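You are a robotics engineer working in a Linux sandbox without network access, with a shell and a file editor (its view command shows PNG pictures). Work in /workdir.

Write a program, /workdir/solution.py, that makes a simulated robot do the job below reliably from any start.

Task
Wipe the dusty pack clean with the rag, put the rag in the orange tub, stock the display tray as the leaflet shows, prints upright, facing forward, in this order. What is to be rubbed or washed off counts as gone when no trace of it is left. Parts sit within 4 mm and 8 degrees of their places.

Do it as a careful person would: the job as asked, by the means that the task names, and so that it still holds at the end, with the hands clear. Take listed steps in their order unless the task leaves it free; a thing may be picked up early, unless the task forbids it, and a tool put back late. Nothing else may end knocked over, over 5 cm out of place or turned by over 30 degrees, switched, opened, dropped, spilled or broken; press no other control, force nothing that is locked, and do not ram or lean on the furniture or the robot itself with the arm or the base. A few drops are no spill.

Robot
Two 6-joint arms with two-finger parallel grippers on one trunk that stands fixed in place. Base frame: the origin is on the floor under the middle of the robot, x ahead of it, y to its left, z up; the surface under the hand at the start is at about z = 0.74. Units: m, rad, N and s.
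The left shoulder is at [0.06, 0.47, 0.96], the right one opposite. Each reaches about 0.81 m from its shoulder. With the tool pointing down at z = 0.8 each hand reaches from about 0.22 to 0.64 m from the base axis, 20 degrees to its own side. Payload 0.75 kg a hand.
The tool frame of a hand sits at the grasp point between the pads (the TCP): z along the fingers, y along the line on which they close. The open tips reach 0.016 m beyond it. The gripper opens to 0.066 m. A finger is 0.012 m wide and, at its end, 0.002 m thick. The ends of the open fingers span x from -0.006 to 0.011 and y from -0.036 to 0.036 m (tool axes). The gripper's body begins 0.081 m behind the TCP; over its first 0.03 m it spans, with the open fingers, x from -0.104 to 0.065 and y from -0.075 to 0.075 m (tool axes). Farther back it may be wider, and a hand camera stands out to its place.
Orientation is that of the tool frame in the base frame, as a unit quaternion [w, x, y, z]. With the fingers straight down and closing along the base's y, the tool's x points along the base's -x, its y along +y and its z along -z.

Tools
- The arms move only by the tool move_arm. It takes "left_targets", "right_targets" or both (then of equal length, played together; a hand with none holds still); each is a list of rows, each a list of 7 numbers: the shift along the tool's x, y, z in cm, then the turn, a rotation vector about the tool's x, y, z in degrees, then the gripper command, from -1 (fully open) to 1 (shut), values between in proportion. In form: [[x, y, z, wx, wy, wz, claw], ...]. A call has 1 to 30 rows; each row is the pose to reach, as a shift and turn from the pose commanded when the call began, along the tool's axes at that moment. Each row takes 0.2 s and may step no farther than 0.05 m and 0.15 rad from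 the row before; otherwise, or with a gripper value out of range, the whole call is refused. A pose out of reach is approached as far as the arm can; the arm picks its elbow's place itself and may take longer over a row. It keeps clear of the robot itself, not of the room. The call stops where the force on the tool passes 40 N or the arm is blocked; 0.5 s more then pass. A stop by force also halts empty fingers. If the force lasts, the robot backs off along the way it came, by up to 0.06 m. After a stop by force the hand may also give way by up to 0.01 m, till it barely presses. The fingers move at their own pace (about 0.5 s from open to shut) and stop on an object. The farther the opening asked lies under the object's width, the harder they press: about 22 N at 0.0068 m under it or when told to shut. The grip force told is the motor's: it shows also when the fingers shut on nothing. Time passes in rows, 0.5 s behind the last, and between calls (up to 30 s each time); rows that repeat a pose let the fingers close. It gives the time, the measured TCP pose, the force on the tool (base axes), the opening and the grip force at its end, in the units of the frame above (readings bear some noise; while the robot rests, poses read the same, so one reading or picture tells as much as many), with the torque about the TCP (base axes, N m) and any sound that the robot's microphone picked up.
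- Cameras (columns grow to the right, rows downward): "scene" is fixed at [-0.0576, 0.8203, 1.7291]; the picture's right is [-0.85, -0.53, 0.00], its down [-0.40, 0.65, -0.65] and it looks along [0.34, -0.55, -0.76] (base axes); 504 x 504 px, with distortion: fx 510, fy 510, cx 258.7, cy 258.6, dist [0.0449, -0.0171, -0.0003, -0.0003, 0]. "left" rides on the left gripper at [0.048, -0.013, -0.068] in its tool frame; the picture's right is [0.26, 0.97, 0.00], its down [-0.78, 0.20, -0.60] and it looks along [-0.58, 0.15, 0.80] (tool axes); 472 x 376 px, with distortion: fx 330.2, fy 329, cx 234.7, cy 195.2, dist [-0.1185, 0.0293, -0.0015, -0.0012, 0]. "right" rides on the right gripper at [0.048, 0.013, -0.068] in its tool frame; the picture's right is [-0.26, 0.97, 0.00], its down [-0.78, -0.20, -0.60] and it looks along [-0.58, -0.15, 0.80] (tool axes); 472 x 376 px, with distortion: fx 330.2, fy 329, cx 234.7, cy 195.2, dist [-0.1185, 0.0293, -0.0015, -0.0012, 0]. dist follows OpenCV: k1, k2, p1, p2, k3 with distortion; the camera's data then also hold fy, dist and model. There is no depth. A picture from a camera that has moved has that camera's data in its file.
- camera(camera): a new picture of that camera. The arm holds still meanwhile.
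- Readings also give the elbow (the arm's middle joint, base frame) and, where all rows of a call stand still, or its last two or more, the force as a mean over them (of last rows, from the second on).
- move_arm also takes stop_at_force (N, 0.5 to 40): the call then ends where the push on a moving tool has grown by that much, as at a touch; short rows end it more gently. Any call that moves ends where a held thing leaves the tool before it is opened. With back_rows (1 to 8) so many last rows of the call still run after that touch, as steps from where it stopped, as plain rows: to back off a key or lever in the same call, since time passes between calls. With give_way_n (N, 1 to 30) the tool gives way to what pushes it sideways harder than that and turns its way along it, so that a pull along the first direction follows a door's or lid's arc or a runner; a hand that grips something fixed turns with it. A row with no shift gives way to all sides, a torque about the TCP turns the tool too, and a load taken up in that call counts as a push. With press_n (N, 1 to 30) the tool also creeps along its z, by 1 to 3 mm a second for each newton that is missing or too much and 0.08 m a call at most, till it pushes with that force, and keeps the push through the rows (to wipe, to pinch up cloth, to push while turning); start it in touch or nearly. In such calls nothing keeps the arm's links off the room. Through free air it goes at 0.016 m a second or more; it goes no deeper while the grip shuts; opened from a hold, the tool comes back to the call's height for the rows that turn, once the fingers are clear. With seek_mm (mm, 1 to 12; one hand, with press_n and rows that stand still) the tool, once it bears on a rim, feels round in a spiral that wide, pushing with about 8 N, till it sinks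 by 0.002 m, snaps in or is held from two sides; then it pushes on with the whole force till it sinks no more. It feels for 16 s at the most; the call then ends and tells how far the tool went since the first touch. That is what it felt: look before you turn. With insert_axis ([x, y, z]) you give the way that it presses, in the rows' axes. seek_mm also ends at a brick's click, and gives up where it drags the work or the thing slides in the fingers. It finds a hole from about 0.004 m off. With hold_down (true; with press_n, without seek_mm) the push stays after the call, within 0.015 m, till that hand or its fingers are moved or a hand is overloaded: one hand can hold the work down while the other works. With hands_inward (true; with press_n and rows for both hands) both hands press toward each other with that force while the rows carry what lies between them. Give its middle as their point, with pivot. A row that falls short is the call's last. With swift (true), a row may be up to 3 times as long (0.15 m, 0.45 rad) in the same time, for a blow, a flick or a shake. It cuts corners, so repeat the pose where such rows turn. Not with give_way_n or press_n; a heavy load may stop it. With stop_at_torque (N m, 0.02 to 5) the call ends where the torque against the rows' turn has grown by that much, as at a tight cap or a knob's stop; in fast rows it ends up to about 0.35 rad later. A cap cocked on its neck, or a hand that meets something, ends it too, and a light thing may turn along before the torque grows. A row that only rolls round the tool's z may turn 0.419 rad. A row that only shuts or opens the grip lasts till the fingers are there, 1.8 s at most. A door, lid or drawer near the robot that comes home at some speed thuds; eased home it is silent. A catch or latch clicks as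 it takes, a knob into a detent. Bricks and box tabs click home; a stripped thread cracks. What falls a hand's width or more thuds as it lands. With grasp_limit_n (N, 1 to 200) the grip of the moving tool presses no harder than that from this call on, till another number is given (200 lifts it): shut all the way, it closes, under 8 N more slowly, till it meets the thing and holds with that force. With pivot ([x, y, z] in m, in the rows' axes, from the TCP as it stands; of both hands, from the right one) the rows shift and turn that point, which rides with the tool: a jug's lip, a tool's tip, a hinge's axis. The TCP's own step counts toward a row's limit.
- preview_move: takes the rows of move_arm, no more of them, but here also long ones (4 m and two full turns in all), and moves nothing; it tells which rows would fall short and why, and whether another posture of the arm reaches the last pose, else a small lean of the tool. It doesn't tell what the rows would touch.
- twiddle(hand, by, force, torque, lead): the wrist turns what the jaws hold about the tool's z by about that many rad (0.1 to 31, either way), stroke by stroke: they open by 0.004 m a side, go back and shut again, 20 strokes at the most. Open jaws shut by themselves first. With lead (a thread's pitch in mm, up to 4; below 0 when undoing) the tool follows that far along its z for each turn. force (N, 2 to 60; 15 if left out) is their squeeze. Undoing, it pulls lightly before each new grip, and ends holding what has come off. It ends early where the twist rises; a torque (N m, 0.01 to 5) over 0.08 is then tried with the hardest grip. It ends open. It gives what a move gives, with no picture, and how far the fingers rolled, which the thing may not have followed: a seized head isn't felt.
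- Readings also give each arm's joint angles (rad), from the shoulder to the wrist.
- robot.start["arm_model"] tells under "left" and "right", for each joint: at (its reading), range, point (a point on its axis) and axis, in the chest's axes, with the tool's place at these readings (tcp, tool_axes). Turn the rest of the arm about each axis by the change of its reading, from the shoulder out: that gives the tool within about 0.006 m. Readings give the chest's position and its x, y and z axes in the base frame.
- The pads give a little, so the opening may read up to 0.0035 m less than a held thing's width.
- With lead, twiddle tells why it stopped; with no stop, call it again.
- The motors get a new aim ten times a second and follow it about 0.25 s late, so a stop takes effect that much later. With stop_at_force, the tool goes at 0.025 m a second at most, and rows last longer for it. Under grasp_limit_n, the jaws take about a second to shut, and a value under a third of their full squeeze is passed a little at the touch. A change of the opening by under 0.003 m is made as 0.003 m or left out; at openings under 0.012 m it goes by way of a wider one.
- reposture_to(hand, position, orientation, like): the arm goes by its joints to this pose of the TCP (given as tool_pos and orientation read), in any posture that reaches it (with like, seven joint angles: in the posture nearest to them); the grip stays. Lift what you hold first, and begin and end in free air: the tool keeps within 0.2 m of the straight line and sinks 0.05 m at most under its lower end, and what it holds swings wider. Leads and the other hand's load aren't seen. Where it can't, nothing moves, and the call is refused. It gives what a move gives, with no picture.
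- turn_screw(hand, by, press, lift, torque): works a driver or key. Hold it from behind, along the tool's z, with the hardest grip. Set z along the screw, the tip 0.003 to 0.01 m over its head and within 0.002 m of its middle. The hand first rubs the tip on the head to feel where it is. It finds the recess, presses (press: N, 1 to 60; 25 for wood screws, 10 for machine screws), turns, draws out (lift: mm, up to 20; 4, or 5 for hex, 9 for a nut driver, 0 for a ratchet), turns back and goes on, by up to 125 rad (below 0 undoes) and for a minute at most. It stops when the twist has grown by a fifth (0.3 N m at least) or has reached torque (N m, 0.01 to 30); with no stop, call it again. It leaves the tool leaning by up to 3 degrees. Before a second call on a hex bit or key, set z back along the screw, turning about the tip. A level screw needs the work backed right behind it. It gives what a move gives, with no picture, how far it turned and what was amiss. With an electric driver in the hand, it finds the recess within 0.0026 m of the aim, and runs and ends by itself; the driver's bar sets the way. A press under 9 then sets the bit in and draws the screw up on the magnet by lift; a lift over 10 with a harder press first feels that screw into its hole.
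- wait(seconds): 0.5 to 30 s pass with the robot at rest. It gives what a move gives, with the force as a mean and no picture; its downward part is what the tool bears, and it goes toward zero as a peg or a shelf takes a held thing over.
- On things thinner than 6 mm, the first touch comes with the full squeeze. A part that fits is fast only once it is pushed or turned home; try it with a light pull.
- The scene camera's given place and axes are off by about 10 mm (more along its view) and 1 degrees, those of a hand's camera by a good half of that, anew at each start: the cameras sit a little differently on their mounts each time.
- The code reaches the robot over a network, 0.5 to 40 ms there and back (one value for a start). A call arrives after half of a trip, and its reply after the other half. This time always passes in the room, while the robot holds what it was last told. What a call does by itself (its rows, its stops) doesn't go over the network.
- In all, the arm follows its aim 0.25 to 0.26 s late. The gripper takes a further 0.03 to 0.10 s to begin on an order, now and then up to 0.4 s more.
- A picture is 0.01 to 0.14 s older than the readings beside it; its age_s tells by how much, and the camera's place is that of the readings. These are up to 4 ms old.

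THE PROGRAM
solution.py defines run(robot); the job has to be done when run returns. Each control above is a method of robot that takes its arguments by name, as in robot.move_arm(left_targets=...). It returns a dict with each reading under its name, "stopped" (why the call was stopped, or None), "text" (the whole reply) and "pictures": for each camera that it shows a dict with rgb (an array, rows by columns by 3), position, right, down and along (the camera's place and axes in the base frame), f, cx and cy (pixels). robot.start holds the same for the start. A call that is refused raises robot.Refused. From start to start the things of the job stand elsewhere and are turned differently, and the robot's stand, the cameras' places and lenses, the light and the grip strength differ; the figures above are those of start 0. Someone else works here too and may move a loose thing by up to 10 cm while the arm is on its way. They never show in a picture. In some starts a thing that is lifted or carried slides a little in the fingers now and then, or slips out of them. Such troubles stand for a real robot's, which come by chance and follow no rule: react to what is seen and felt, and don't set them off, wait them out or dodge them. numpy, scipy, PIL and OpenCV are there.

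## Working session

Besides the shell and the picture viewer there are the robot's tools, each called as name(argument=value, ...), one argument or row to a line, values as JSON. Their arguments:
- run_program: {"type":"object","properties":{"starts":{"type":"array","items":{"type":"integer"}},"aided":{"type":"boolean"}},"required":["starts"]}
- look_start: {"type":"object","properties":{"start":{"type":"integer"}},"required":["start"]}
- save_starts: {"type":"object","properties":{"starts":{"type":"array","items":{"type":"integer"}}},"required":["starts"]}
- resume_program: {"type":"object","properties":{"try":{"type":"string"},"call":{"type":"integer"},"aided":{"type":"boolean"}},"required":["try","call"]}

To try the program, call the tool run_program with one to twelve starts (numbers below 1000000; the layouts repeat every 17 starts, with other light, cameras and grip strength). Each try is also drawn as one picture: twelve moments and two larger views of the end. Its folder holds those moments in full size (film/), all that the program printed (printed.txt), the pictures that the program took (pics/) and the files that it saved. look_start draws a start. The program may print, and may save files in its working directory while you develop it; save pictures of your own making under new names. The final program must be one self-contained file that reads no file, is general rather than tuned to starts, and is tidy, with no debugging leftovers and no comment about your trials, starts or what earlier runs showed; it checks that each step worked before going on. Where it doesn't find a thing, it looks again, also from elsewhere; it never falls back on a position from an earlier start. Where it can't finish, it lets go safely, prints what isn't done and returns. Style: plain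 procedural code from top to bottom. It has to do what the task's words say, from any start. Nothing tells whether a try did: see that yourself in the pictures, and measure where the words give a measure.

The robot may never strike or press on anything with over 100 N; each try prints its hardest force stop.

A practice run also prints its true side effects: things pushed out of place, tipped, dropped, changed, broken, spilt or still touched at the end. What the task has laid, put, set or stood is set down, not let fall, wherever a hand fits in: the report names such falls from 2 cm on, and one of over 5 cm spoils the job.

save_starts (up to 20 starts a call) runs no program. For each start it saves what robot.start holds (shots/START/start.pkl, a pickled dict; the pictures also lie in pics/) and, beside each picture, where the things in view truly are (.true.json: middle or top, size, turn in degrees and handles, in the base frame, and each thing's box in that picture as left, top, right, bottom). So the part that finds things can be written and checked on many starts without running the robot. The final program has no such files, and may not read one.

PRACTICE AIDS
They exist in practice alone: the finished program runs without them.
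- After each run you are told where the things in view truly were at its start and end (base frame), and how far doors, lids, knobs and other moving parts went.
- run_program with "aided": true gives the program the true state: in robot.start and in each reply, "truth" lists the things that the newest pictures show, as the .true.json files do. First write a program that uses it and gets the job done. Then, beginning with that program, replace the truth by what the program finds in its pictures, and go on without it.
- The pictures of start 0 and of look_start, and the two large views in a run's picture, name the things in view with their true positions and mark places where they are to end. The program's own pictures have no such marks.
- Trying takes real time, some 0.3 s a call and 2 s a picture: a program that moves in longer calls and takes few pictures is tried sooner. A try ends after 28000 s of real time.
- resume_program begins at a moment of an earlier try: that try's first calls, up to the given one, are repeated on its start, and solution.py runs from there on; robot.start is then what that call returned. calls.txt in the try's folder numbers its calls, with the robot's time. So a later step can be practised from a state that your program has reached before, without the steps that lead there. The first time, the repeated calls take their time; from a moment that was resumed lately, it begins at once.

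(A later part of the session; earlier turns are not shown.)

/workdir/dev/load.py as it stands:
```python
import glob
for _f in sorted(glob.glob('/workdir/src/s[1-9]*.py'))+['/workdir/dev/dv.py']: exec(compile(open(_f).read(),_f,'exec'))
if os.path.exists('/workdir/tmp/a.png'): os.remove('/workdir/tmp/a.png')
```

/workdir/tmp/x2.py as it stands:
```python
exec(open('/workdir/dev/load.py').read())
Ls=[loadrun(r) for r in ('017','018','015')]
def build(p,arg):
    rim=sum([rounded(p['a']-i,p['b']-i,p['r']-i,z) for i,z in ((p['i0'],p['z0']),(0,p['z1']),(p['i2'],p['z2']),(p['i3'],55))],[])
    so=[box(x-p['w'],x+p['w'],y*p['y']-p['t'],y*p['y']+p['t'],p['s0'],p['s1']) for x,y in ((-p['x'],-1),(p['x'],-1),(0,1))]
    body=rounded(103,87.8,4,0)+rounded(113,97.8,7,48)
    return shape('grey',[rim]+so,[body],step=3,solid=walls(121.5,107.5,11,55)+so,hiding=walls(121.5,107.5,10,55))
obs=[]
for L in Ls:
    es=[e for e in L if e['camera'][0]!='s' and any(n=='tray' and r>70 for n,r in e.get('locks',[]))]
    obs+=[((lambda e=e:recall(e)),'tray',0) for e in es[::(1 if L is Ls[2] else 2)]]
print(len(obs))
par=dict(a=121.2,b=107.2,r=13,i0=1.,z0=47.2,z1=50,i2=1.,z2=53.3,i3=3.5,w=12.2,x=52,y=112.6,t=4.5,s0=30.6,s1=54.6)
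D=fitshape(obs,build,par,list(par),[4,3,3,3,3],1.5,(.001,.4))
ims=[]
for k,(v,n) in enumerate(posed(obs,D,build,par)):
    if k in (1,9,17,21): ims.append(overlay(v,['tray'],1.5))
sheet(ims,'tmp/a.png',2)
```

```bash
cd /workdir && cat dev/dv.py dev/hook.py dev/full.py dev/x2.py
```

```text
# dev helpers (exec'd after the src files)
import pickle,sys,os,time
np.set_printoptions(precision=2,suppress=True,linewidth=170)
def overlay(view,names=None,sc=2,rot=True):
    im=cv2.resize(np.ascontiguousarray(view.picture['rgb'][:,:,::-1]),None,fx=sc,fy=sc,interpolation=cv2.INTER_CUBIC)
    for name in (names if names is not None else [n for n in family_of_all() if S.things[n].form.outlined and n!="leaflet"]):
        s=outline(view,name)
        if not len(s[0]): continue
        uv=pixels(view,apply(where(name,view.camera),s[0]));_,off,cl=find_edges(view,name,s,3)
        for a,o,c in zip(uv,off,cl):
            cv2.circle(im,tuple(np.round(((a+.5)*sc-.5)*8).astype(int).tolist()),8,(0,255,0) if c>0 and abs(o)<1.2 else (0,0,255),-1,cv2.LINE_AA,3)
    return im[::-1,::-1].copy() if rot and view.camera!='scene camera' else im
def sheet(ims,name,cols=3):
    H=max(i.shape[0] for i in ims);W=max(i.shape[1] for i in ims);M=np.zeros(((len(ims)+cols-1)//cols*H,cols*W,3),np.uint8)
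    for k,im in enumerate(ims): M[k//cols*H:k//cols*H+im.shape[0],k%cols*W:k%cols*W+im.shape[1]]=im
    cv2.imwrite(name,M)
def label(im,t): cv2.putText(im,str(t),(3,14),0,0.5,(0,255,255),1);return im
def show(M): return np.r_[M[:3,3]*1000,turn_of(M)/DEG].round(1)
LOG=[]
def keep(view,tag=''):
    LOG.append(dict(tag=tag,camera=view.camera,picture=view.picture,q={h:S.q[h].copy() for h in SIDE},opening=dict(S.opening),mem=remember(),reply=S.reply));return view
def dump(): 
    for e in LOG:
        for f in e['mem'][2].values(): f['form']=None
    pickle.dump((S.robot.start,LOG),open('log.pkl','wb'))
def recall(e):
    S.q={h:e['q'][h].copy() for h in SIDE};S.load={h:gravity_torques(h,S.q[h]) for h in SIDE};S.opening=dict(e['opening']);S.x,S.P=e['mem'][0].copy(),e['mem'][1].copy()
    old=S.things;S.things={k:SimpleNamespace(**{**f,'form':old[k].form if k in old else None}) for k,f in e['mem'][2].items()}
    return view_of(e['camera'].split()[0],e['picture'])
TRUE={}
def truths(r):
    for t in r.get('truth',[]): TRUE[t['name']]=t
    return r.get('truth',[])
def tpose(name): t=TRUE[name];return on_table(*t.get('centre',t.get('top'))[:2],t['yaw']*DEG)
def state(h): return f"t={S.reply['t']:.0f} op={S.opening[h]*1000:.1f} g={S.reply[h+'_grip_force']} F={S.reply[h+'_force']}"
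def fitshape(obs,build,par,free,spans,prior=2.0,loose=(.003,1.5)):
    """obs: list of (entry-like recall function giving view, name). per-observation pose is free."""
    from scipy.spatial import cKDTree
    D=[np.zeros(6) for _ in obs];p0=dict(par)
    for span in spans:
        names=free if span<=7 else [];N=6*len(obs)+len(names);H=np.zeros((N,N));g=np.zeros(N);rs=[];cache={}
        for a,(get,name,arg) in enumerate(obs):
            if arg not in cache:
                cache[arg]=(build(par,arg),[build({**par,k:par[k]+.01},arg) for k in names])
            form,alts=cache[arg]
            v=get();t=S.things[name];t.form=form;t.pose=t.pose@nudge(S.x[t.at])@nudge(D[a]);S.x[t.at]=0
            s=outline(v,name);W=1/spread_of(*loose)**2;sl=slice(6*a,6*a+6);H[sl,sl]+=np.diag(W);g[sl]-=W*D[a]
            if len(s[0])<4: continue
            n,off,cl=find_edges(v,name,s,span);M=where(name,v.camera);X=apply(M,s[0])
            slope=(np.c_[n,-(n*X[:,:2]).sum(1)/X[:,2]]*v.picture['f']/X[:,2:])@M[:3,:3]
            J=np.zeros((len(X),N));J[:,sl]=np.c_[slope,np.cross(s[0],slope)]
            for k,f in enumerate(alts):
                d,i=cKDTree(f.points).query(s[0]);J[:,6*len(obs)+k]=((f.points[i]-s[0])*slope).sum(1)/.01*(d<1e-4)
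            no=max(.5,span/4);w=cl/no**2/(1+(off/no)**2);H+=J.T@(J*w[:,None]);g+=J.T@(w*off);rs.append(off[cl>0])
        for k,nm in enumerate(names): H[6*len(obs)+k,6*len(obs)+k]+=1/prior**2;g[6*len(obs)+k]-=(par[nm]-p0[nm])/prior**2
        x=np.linalg.solve(H,g)
        for a in range(len(obs)): D[a]+=x[6*a:6*a+6]
        for k,nm in enumerate(names): par[nm]+=x[6*len(obs)+k]
    print('med',np.median(abs(np.concatenate(rs))).round(2),len(np.concatenate(rs)),{k:round(float(v),2) for k,v in par.items()})
    return D
def posed(obs,D,build,par):
    for (get,name,arg),d in zip(obs,D):
        v=get();t=S.things[name];t.form=build(par,arg);t.pose=t.pose@nudge(S.x[t.at])@nudge(d);S.x[t.at]=0;yield v,name
def ray(v,u,rot=False):
    p=v.picture;u=np.array(u,float)
    if rot: u=v.size-1-u
    K=np.array([[p['f'],0,p['cx']],[0,p['fy'],p['cy']],[0,0,1]]);n=cv2.undistortPoints(u[None,None],K,np.array(p['dist']))[0,0]
    C=where(v.camera);return C[:3,3],C[:3,:3]@np.r_[n,1]
def at_z(v,u,z,rot=False):
    e,r=ray(v,u,rot);return e+r*(z-e[2])/r[2]
def tri(rays):
    A=sum(np.eye(3)-np.outer(unit(r),unit(r)) for e,r in rays);return np.linalg.solve(A,sum((np.eye(3)-np.outer(unit(r),unit(r)))@e for e,r in rays))
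def loadrun(run):
    import glob
    d=sorted(glob.glob(f'/workdir/runs/{run}*'))[0];st,L=pickle.load(open(d+'/log.pkl','rb'));begin(SimpleNamespace(start=st));list_things()
    S.paint.update({p:pack_paint('purple' if k in (1,2,4,7) else 'teal') for k,p in enumerate(PACKS)});return L

_note_reply=note_reply
def note_reply(reply): S.reply=reply;_note_reply(reply)

# dev: log every picture, dump at exit
_snap=snap
def snap(camera):
    v=_snap(camera)
    if LOG: LOG[-1]['after']=LOG[-1].get('after') or None
    keep(v,sys._getframe(1).f_code.co_name+'<'+sys._getframe(2).f_code.co_name);return v
_lock=lock_on
def lock_on(view,mem,least,spans=None):
    r=_lock(view,mem,least,spans);name=mem[0] if mem else None
    if LOG and LOG[-1]['picture'] is view.picture:
        LOG[-1].setdefault('locks',[]).append((name,round(r)))
        if r: LOG[-1]['mem']=remember()
    return r
TN={'tray':'display tray','blue rack':0,'purple rack':0,'tub':0,'sign':'red sign','blue ticket':'blue price ticket','purple ticket':'purple price ticket'}
def errors(tag=''):
    r=S.robot.camera(camera='scene');T=truths(r);out=[]
    for n,k in TN.items():
        if (k or n) in TRUE:
            M=where(n);t=TRUE[k or n];c=apply(M,(0,0,{'sign':.075}.get(n,.03)));out.append(f"{n[:8]} {((c[:2]-t.get('centre',t.get('top'))[:2])*1000).round()} {wrap(yaw_of(M)-t['yaw']*DEG)/DEG:.0f}")
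    P=np.array([t['centre'] for t in T if 'pack' in t['name']])
    if len(P): out.append('packs '+str([round(norm(P-where(p)[:3,3],axis=1).min()*1000) for p in PACKS]))
    print(tag,f"t={S.reply['t']:.0f} n={len(LOG)} cpu={time.process_time():.0f}",' | '.join(out))

NOTES=open('notes.txt','w');T0=time.time()
def note(tag,*a):
    print(f"[{S.reply['t']:.0f}s r{time.time()-T0:.0f} n{len(LOG)} c{getattr(S.robot,'n',0)}] {tag}",*[np.round(v*1000,1) if isinstance(v,float) else v for v in a],f"| op {S.opening['left']*1000:.1f} {S.opening['right']*1000:.1f}",file=NOTES,flush=True)
_print=print
def print(*a,**k):
    if 'file' not in k and hasattr(S,'reply'): note('!!',*map(str,a));_print(f'n{len(LOG)}',*a,**k)
    else: _print(*a,**k)
class Counted:
    def __init__(s,r): s.r=r;s.n=0;s.start=r.start;s.Refused=r.Refused
    def __getattr__(s,k):
        f=getattr(s.r,k)
        def g(**kw): s.n+=1;return f(**kw)
        return g
def checkpoint(tag):
    d={k:v for k,v in vars(S).items() if k!='robot'};pickle.dump((d,S.robot.n,S.robot.start),open(f'/workdir/tmp/ck_{tag}.pkl','wb'));print('CHECKPOINT',tag,S.robot.n)
def reload(tag,robot):
    d,n,st=pickle.load(open(f'/workdir/tmp/ck_{tag}.pkl','rb'));S.robot=Counted(robot);S.robot.n=n;S.robot.start=st
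    begin(S.robot);list_things();forms={k:t.form for k,t in S.things.items()};vars(S).update(d)
    for k,t in S.things.items(): t.form=forms[k]

_run=run
NO=int(os.getcwd().split('start')[-1]) if 'start' in os.getcwd() else 5000
class Done(Exception): pass
if NO<1000:
    def wipe(): pass
    def put_rag_away(): pass
elif NO<2000:
    def draw_tray_near():
        note('idle');S.robot.wait(seconds=10);note('idle');S.robot.wait(seconds=10);note('idle')
        for a,d in ((25,25),(5,30)):
            M=where(DUSTY)
            if aim_camera('right',apply(M,(0,0,.012)),.15,slant(yaw_of(M)+(90+a)*DEG,d)): confirm(snap('right'),'carton')
        raise Done
def final_truth():
    T=[t for c in ('scene',) for t in S.robot.camera(camera=c).get('truth',[])]
    P=lambda t:pose(t.get('centre',t.get('top')))@rz(t['yaw']*DEG)
    tr=[t for t in T if t['name']=='display tray']
    if not tr: return
    I=inv(P(tr[0])@shift(z=-.0272));out=[]
    seats=[shift(x,0,.003)@slot(k) for x in LANES.values() for k in range(4)]+[shift(x,0,.0302) for x in LANES.values()]+[shift(x/1000,y/1000,.0345+(.075 if n=='sign' else .03)) for n,(x,y) in SOCKETS.items()]
    for t in T:
        if any(w in t['name'] for w in('pack','rack','sign','price')):
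            M=I@P(t);d=min((M[:3,3]-s[:3,3] for s in seats),key=norm)*1000;out.append(f"{t['name'].split()[-1][:2]}{norm(d):.1f}"+(f"({d[0]:+.0f}{d[1]:+.0f}{d[2]:+.0f}/{yaw_of(M)/DEG:.0f}/{t['tilt']})" if norm(d)>2.5 else '') if norm(d)<30 else t['name'].split()[-1][:2]+'?')
    _print(*out);note('final',*out)
def run(robot):
    try: _run(Counted(robot))
    except Done: pass
    except Exception as e:
        import traceback;note('crash',traceback.format_exc());print('CRASH',repr(e),[f.name for f in traceback.extract_tb(e.__traceback__)][2:])
    finally: final_truth();note('end',f'cpu {time.process_time():.0f}');dump()

# dev experiment: open the fingers early in some lifts, and let the program recover
import random
random.seed(NO)
LEFT=[None];DONE=set()
_seize=seize
def seize(name,hand,G,deg):
    first=S.things[name].parent not in SIDE and name not in DONE
    _seize(name,hand,G,deg)
    if first and random.random()<(.5 if name in PACKS else .9 if name in CARDS else .4): LEFT[0]=random.randint(4,10);DONE.add(name)
_follow=follow
def follow(hand,path,opening=None):
    if LEFT[0] is not None and held(hand):
        n=min(LEFT[0],len(path));LEFT[0]=None
        _follow(hand,path[:n],opening);note('release',held(hand)[0],n)
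        try: set_grip(hand,S.wide[hand])
        except Trouble: pass
        raise Dropped(hand)
    _follow(hand,path,opening)
```

```bash
cd /workdir && cat src/s9_run.py src/s8_stock.py
```

```text
# ---------------------------------------------------------------- the job

def take_note_of(trouble):
    """Forget the place of whatever the trouble has shown to be elsewhere."""
    names = held(trouble.args[0]) if isinstance(trouble, Dropped) else trouble.args * isinstance(trouble, (Moved, Lost))
    for name in names:
        if name == "rag":
            S.rag_held = False
            continue
        note("forget", name, show(where(name)))
        hand_to(name, None, np.zeros(6))
        mark(name, False)
        if name in STANDING:
            S.things[name].pose = on_table(*where(name)[:2, 3], yaw_of(where(name)))
        elif name in CARDS:
            S.things[name].form = card_shape(INK[name.split()[0]], *CARDS[name][1:])


def lift_clear(hand):
    """Take the rag out of the cameras' way; draw any other held thing out of its slot, if it is in one."""
    name = held(hand)[0]
    if name == "rag":
        follow(hand, line(hand, pose((0, 0, max(TABLE + 0.22 - where(hand)[2, 3], 0))) @ where(hand), 0.1) or [])
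        park(hand)
    elif clearance(hand, S.goal[hand], hand_points(hand, S.opening[hand]), obstacles(hand)) < 0.004:
        up = where(name)[:3, 2] if where(name)[2, 2] > 0.9 else np.array([0, 0, 1])
        follow(hand, line(hand, pose(0.05 * up) @ where(hand), 0.04) or [])


def recover():
    """Take the hands out from among the things, and find again all that has been seen before and is missing."""
    for hand in sorted(SIDE, key=lambda hand: bool(held(hand))):
        (lift_clear if held(hand) else withdraw)(hand)
    for name in S.home:
        if not S.things[name].known:
            find(name)
    for name in PACKS + list(CARDS):
        if S.things[name].parent is None and not S.things[name].known:
            locate(name)


def attempt(step, *arguments):
    """Do a step; after trouble, sort things out and go on from where they are. Gives whether it got done."""
    troubles = []
    while len(troubles) < 12 and max(map(troubles.count, troubles), default=0) < 4:
        try:
            if troubles:
                recover()
            step(*arguments)
            return True
        except (Trouble, S.robot.Refused, np.linalg.LinAlgError) as trouble:
            troubles.append(f"{type(trouble).__name__}: {trouble}")
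            print(f"{step.__name__}: {troubles[-1]}")
            take_note_of(trouble)
    return False


def set_down(hand):
    """Lower what a hand holds to a free spot of the table, as flat as the hand allows, and let go."""
    name, options = held(hand)[0], []
    G, middle = where(hand, name), S.things[name].form.middle
    points, around = hand_points(hand, S.opening[hand]), obstacles(hand)
    tilts = (0, -50, 50, -90, 90) if name in S.paint else (0,)
    for x, y, yaw, tilt in grid(np.arange(0.42, 0.65, 0.04), np.arange(-0.54, 0.42, 0.05), np.arange(0, 360, 45), tilts):
        M = on_table(x, y, yaw * DEG) @ rx(tilt * DEG)
        M = shift(z=TABLE + 0.002 - apply(M @ G, points)[:, 2].min()) @ M
        options.append((apply(M, middle)[2] + norm((M - where(hand))[:2, 3]) / 20, M @ G))
    for _, tool in sorted(options, key=lambda option: option[0]):
        above = shift(z=0.12) @ tool
        if burden(hand, [tool, above]) < 1 and clearance(hand, angles_for(hand, tool), points, around) > 0.0015:
            travel(hand, above)
            glide(hand, [shift(z=-0.003) @ tool], 0.04)
            set_grip(hand, S.wide[hand])
            take_note_of(Dropped(hand))
            return
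    raise Trouble(f"there is no free spot for the {name}")


def clear_hands():
    """Lay down whatever is still held, and park both hands."""
    if len(S.home) == len(STANDING):
        S.floor = TABLE
        for name in STANDING:
            mark(name, True)
    for hand in sorted(SIDE, key=lambda hand: bool(held(hand))):
        try:
            if held(hand):
                lift_clear(hand)
            if held(hand) == ["rag"]:
                put_rag_away()
            elif held(hand):
                set_down(hand)
            withdraw(hand)
        except (Trouble, S.robot.Refused) as trouble:
            print(f"The {hand} hand is not clear: {trouble}")


def run(robot):
    begin(robot)
    list_things()
    job = [("look round", calibrate), ("find the things", survey), ("tell the packs apart", sort_packs),
           ("wipe the dusty pack", wipe), ("put the rag in the tub", put_rag_away), ("draw the tray near", draw_tray_near)]
    job += [(f"set the {colour} rack", set_rack, colour) for colour in LANES]
    job += [(f"stock {colour} pack {k + 1}", stock_pack, colour, k) for colour in LANES for k in range(4)]
    job.insert(-1, ("put the carton back", put_back, "carton"))
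    job += [("plug in the sign", plug_card, "sign"), ("put the tray back", put_back, "tray")]
    job += [(f"plug in the {colour} ticket", plug_card, colour + " ticket") for colour in LANES]
    undone = []
    while job:
        words, step, *arguments = job.pop(0)
        if not attempt(step, *arguments):
            undone.append(words)
            if step is not put_back:
                break
    clear_hands()
    undone += [words for words, *_ in job]
    print("Not done: " + ", ".join(undone) if undone else "The job is done.")


# ---------------------------------------------------------------- racks

DRIFT = 0.0005  # how far a rack shifts away from the right hand as it is set down


def lane(colour):
    return where("tray") @ shift(LANES[colour], 0, TRAY_FLOOR)


def sits(name, seat, distance, degrees):
    d = nudge_of(inv(seat) @ where(name))
    return bool((abs(d) < spread_of(distance, degrees)).all())


def watch_tray(name):
    """Fit the thing in the right hand and the tray under it; gives whether the thing was seen."""
    unsettle(name, "right", 0.0004, 0.8)
    view = snap("left")
    confirm(view, "tray")
    return len(outline(view, name)[0]) >= 30 and refit(view, name, pinch_point(name, "right"))


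def rests(name, parent, seat, spread, cameras):
    """Whether the pictures bear out that a thing just let go rests in its seat."""
    enter(name, parent, inv(where(parent)) @ seat, spread)
    fits = []
    for camera in cameras:
        view = snap(camera)
        confirm(view, "tray")
        fits.append(agreement(view, [name]))
    note("rests", name, str(fits), show(inv(seat) @ where(name)))
    return sum(count * (share - 0.5) for count, share in fits) > 0


def rack_way(M):
    return [M, shift(z=0.075) @ M]


def pick_rack(name, onward):
    G = choose("right", name, rack_grasps(), rack_way(where(name)) + rack_way(onward), 0.064)
    travel("right", rack_way(where(name))[1] @ G, 0.064)
    confirm(snap("right"), name)
    if not 0.044 < close_on("right", name, G, 20, shift(z=0.022) @ G, "right") < 0.057:
        raise Trouble(f"the {name} is not in the fingers")
    seize(name, "right", G, 2.5)
    glide("right", rack_way(where("right"))[1:])
    refit(snap("right"), name, pinch_point(name, "right"))


def release_rack(name, parent):
    """Let a rack go; fingers that wedge in its slots as they open are first drawn up a little, slack."""
    width = S.opening["right"]
    set_grip("right", 0.064)
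    if S.opening["right"] < 0.062:
        note("wedged", width)
        set_grip("right", (width + S.opening["right"]) / 2)
        standing = where(name)
        glide("right", [shift(z=0.012) @ where("right")], 0.02)
        enter(name, "right", inv(where("right")) @ standing, spread_of(0.001, 1))
    let_go(name, "right", parent, 0.064, 0.08)


def serves(name, *places):
    """Whether one grasp on a rack serves at all these places."""
    return any(True for _ in ranked("right", rack_grasps(), sum(map(rack_way, places), []), 0.064, [name]))


def drag_rack(name):
    """Drag a rack toward the robot until it is well within the reach of a grasp that carries it."""
    here, around = where(name), obstacles("right", [name], False)[0]
    for dx, dy in sorted(grid(np.arange(-0.16, 0.001, 0.02), steps_to(0.09, 0.03)), key=norm):
        M = shift(dx, dy) @ here
        if all(gap_round(name, step, around) > 0.008 for step in way_to(name, M)[:1:-1]) and serves(name, M, shift(0.02) @ M):
            return slide(name, M)
    raise Trouble(f"there is no room to drag the {name}")


def turn_rack(name, goal):
    """Set a rack down on a free spot nearby, turned so that it can be carried to the goal from there."""
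    here, around = where(name), obstacles("right", [name], False)[0]
    spots = [(abs(turned) / 900 + np.hypot(x - here[0, 3], y - here[1, 3]), on_table(x, y, yaw_of(here) + turned * DEG))
             for x, y, turned in np.mgrid[0.36:0.6:0.04, -0.64:-0.2:0.04, -150:181:30].reshape(3, -1).T]
    for _, M in sorted(spots, key=lambda spot: spot[0]):
        if gap_round(name, M, around) > 0.02 and serves(name, M, goal) and serves(name, here, M):
            pick_rack(name, M)
            travel("right", tool_for(name, "right", rack_way(M)[1]))
            bring(name, "right", M @ shift(z=0.005), (0, 0, 0), 0.03, 0.0015)
            glide("right", [tool_for(name, "right", M @ shift(z=-0.002))], 0.03)
            release_rack(name, None)
            put(name, *M[:2, 3], yaw_of(M), flat(0.004, 3))
            note("rack turned", show(inv(here) @ M))
            return check(name)
    raise Trouble(f"there is no spot to turn the {name}")


def set_rack(colour):
    name = colour + " rack"
    if S.things[name].parent != "right":
        check(name)
        if sits(name, lane(colour), 0.003, 3):
            return hand_to(name, "tray", np.zeros(6))
        if not serves(name, where(name)):
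            drag_rack(name)
        if not serves(name, where(name), lane(colour)):
            turn_rack(name, lane(colour))
        pick_rack(name, lane(colour))
    travel("right", tool_for(name, "right", rack_way(lane(colour))[1]))
    unsettle(name, "right", 0.001, 2)
    confirm(inspect(name, "right", face("left", lane(colour), (0, 0, 0.07))), "tray")
    for height in (0.06, 0.022, 0.004):
        watch_tray(name)
        bring(name, "right", lane(colour) @ shift(DRIFT, 0, height), (0, 0, 0))
    glide("right", [tool_for(name, "right", lane(colour) @ shift(DRIFT, 0, -0.003))], 0.03)
    watch_tray(name)
    note("rack down", show(inv(lane(colour)) @ where(name)))
    if not sits(name, lane(colour), 0.004, 4):
        glide("right", rack_way(where("right"))[1:])
        raise Trouble(f"the {name} does not go down")
    release_rack(name, "tray")
    if not (rests(name, "tray", lane(colour), flat(0.0012, 0.7), SIDE) and sits(name, lane(colour), 0.003, 3)):
        raise Lost(name)
    park("left")


# ---------------------------------------------------------------- packs

def sort_packs():
    """The packs for each rack, by the colour of the stripes on their seals.

    They are taken front first, but the one nearest to the left hand stays to the last."""
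    purple = dict.fromkeys(PACKS, 0.0)
    for turned in (0, 25):
        view = look("left", "carton", turned)
        confirm(view, "carton")
        for name in PACKS:
            stripes = np.array([part.mean(0) for part in S.things[name].form.sought])
            uv = pixels(view, apply(where(name, view.camera), stripes))[None]
            purple[name] += (2 * sample(view.colours["purple"], uv) - sample(view.colours["print"], uv)).mean()
    note("purple", str({k[-1]: round(float(v), 2) for k, v in purple.items()}))
    by_colour = sorted(PACKS, key=purple.get)
    S.packs = {}
    for colour, names in (("purple", by_colour[4:]), ("blue", by_colour[:4])):
        S.packs[colour] = sorted(names, key=lambda name: (name == PACKS[0], PACKS.index(name) % 4))
        S.paint.update(dict.fromkeys(names, pack_paint(INK[colour])))


def draw_carton_near(name):
    """Bring the packs within the left hand's reach, once it needs to be and the fins to pull by are free."""
    tools = {other: inv(where("carton")) @ upright(other) @ CLEAR_OF_FINS @ grasp((-0.016, 0, 0.032), -55, 12)
             for other in members("carton")}
    if len(tools) > 1 and PACKS[1] not in tools and stretch("left", where("carton"), [tools[name]]) > REACH:
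        bring_within_reach("carton", list(tools.values()))


def pick_pack(name):
    """Draw a pack out of its slot in the carton with the left hand."""
    way, around = pack_way(where(name)), obstacles("left", [name], False)
    grasps = [(cost, G) for cost, G in pack_grasps("left") if burden("left", [way[0] @ G]) < np.inf]
    grasps = [(cost + 400 * max(0.006 - room("left", [way[0] @ G], PACK_GAP, around), 0), G) for cost, G in grasps]
    G = choose("left", name, grasps, way + [MEETING], PACK_GAP, PACKS)
    travel("left", where(name) @ shift(z=0.05) @ G, PACK_GAP)
    if not watch_carton(name, "right"):
        raise Moved("carton")
    close_on("left", name, G, PACK_FORCE, shift(z=0.036) @ G, "right")
    note("pack gripped", name, show(G))
    if not holds_well(name, "left", G):
        raise Lost(name)
    way = pack_way(where(name))
    seize(name, "left", G, (3, 2, 3))
    glide("left", [tool_for(name, "left", M) for M in way[1:]], 0.05)


def insert_pack(name, rack, k):
    def seat(M=np.eye(4)):
        """The slot, drawn half way toward the middle of the tray's lane, and off the rear fin so as not to shove it."""
        return where(rack) @ shift(y=-0.0008) @ slot(k, (LANES[rack.split()[0]] - where(rack, "tray")[0, 3]) / 2) @ M

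    foot = (0, 0, -0.06)
    travel("right", tool_for(name, "right", seat(CLEAR_OF_PACKS)))
    unsettle(name, "right", 0.001, 3)
    confirm(inspect(name, "right", face("left", where(name), foot)), "tray")
    confirm(snap("right"), "tray")
    glide("right", [tool_for(name, "right", seat(CLEAR_OF_FINS))])
    for _ in range(3):
        bring(name, "right", seat(shift(z=0.04)), foot)
        watch_tray(name)
        if abs(apply(inv(seat()) @ where(name), foot)[0]) < 0.0013 and sits(name, seat(shift(z=0.04)), 0.005, (5, 2.5, 5)):
            break
    glide("right", [tool_for(name, "right", seat())], 0.03)
    if sits(name, seat(), (0.004, 0.007, 0.015), (10, 5, 8)):
        settle("right", tool_for(name, "right", seat()), apply(where(name, "right"), foot), 0.004, 2)
    watch_tray(name)
    note("pack down", show(inv(seat()) @ where(name)))
    if not sits(name, seat(), (0.004, 0.007, 0.01), (10, 5, 8)):
        glide("right", [seat(CLEAR_OF_FINS) @ inv(seat()) @ where("right")])
        raise Trouble(f"{name} does not go down")
    let_go(name, "right", rack, PACK_GAP, 0.06)
    if not rests(name, rack, seat(rx(-1.5 * DEG)), spread_of((0.0015, 0.0007, 0.0007), (1, 0.5, 0.7)), ["left"]):
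        raise Lost(name)
    park("left")


def stock_pack(colour, turn_no):
    """Stock a rack with its next pack, from the rear slot to the front one."""
    name, rack, k = S.packs[colour][turn_no], colour + " rack", 3 - turn_no
    if S.things[name].parent is None and sits(name, where(rack) @ slot(k), (0.0035, 0.005, 0.0035), 6):
        return hand_to(name, rack, np.zeros(6))
    if S.things[name].parent is None and (abs(where(name, "carton")[:2, 3]) < (0.1, 0.085)).all():
        hand_to(name, "carton", np.zeros(6))
    if S.things[name].parent == "carton":
        park("right")
        draw_carton_near(name)
        if name not in S.tumbled and any(sits(name, seat, 0.007, 9) for seat in seats_for(name)[:8]):
            pick_pack(name)
    fetch(name, pack_grasps("right"), pack_way(where(rack) @ slot(k)))
    insert_pack(name, rack, k)


# ---------------------------------------------------------------- sign and tickets

def socket(name):
    return where("tray") @ shift(*np.array(SOCKETS[name]) / 1000, 0.0345)


def card_way(M):
    return [M, M @ shift(z=0.04)]


def pick_card(name):
    check("block")
    G = choose("right", name, card_grasps(name), card_way(where(name)) + card_way(socket(name)), 0.025)
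    travel("right", card_way(where(name))[1] @ G, 0.025)
    close_on("right", name, G, 200, shift(z=0.022) @ G, None if name == "sign" else "right")
    if not holds_well(name, "right", G):
        raise Lost(name)
    seize(name, "right", G, (1, 1.5, 1))
    glide("right", [tool_for(name, "right", card_way(where(name))[1])], 0.04)


def plug_card(name):
    """Hold a card's stem just over its socket and try it gently, allowing for each miss, until it goes in."""
    if S.things[name].parent is None and sits(name, socket(name), 0.003, 6):
        return hand_to(name, "tray", np.zeros(6))
    if S.things[name].parent is None and sits(name, where("block") @ holder(name), 0.003, 6):
        enter_in_block(name)
    if S.things[name].parent == "block":
        pick_card(name)
    fetch(name, card_grasps(name), card_way(socket(name)))
    if name != "sign":
        S.things[name].form = label_shape()
    travel("right", tool_for(name, "right", card_way(socket(name))[1]))
    views = face("left", socket(name), (0, 0, 0.06 if name == "sign" else 0.03))
    confirm(inspect(name, "right", views), "tray")
    confirm(snap("right"), "tray")
    bring(name, "right", socket(name) @ shift(z=0.027), (0, 0, 0), 0.03)
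    confirm(inspect(name, "right", views), "tray")
    lead = np.zeros(2)
    for misses in range(5):
        bring(name, "right", socket(name) @ shift(z=0.0225), (0, 0, 0), 0.03, 0.0006, 5)
        note("at mouth", show(inv(socket(name)) @ where(name)))
        glide("right", [tool_for(name, "right", socket(name) @ shift(*lead, 0.013))], 0.02)
        miss = (inv(socket(name)) @ where(name))[:3, 3]
        note("tried", show(inv(socket(name)) @ where(name)))
        if miss[2] < 0.0172:
            glide("right", [tool_for(name, "right", socket(name) @ shift(z=-0.003))], 0.02)
            break
        lead = np.clip(lead - 0.6 * miss[:2], -0.003, 0.003)
        glide("right", [tool_for(name, "right", socket(name) @ shift(z=0.026))], 0.03)
        if not watch_tray(name) or misses:
            confirm(inspect(name, "right", views), "tray")
    watch_tray(name)
    note("card down", show(inv(socket(name)) @ where(name)), str(S.reply["right_force"]))
    if not sits(name, socket(name), (0.004, 0.004, 0.004), 6):
        glide("right", [tool_for(name, "right", card_way(socket(name))[1])], 0.04)
        unsettle(name, "right", 0.001, 2)
        raise Trouble(f"the {name} does not go in")
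    let_go(name, "right", "tray", 0.025, 0.04)
    if not rests(name, "tray", socket(name), spread_of(0.0007, (2.5, 1.5, 2)), ["left"]):
        raise Lost(name)
    park("left")


def draw_tray_near():
    """Bring the far end of the tray within the right hand's reach."""
    for hand in SIDE:
        park(hand)
    bring_within_reach("tray", [
        shift(LANES["purple"]) @ slot(3) @ CLEAR_OF_FINS @ grasp((0.016, 0, 0.032), 45, 8),
        shift(0, 0.1123, 0.075) @ grasp((0.03, 0, 0.132), 60)])
```

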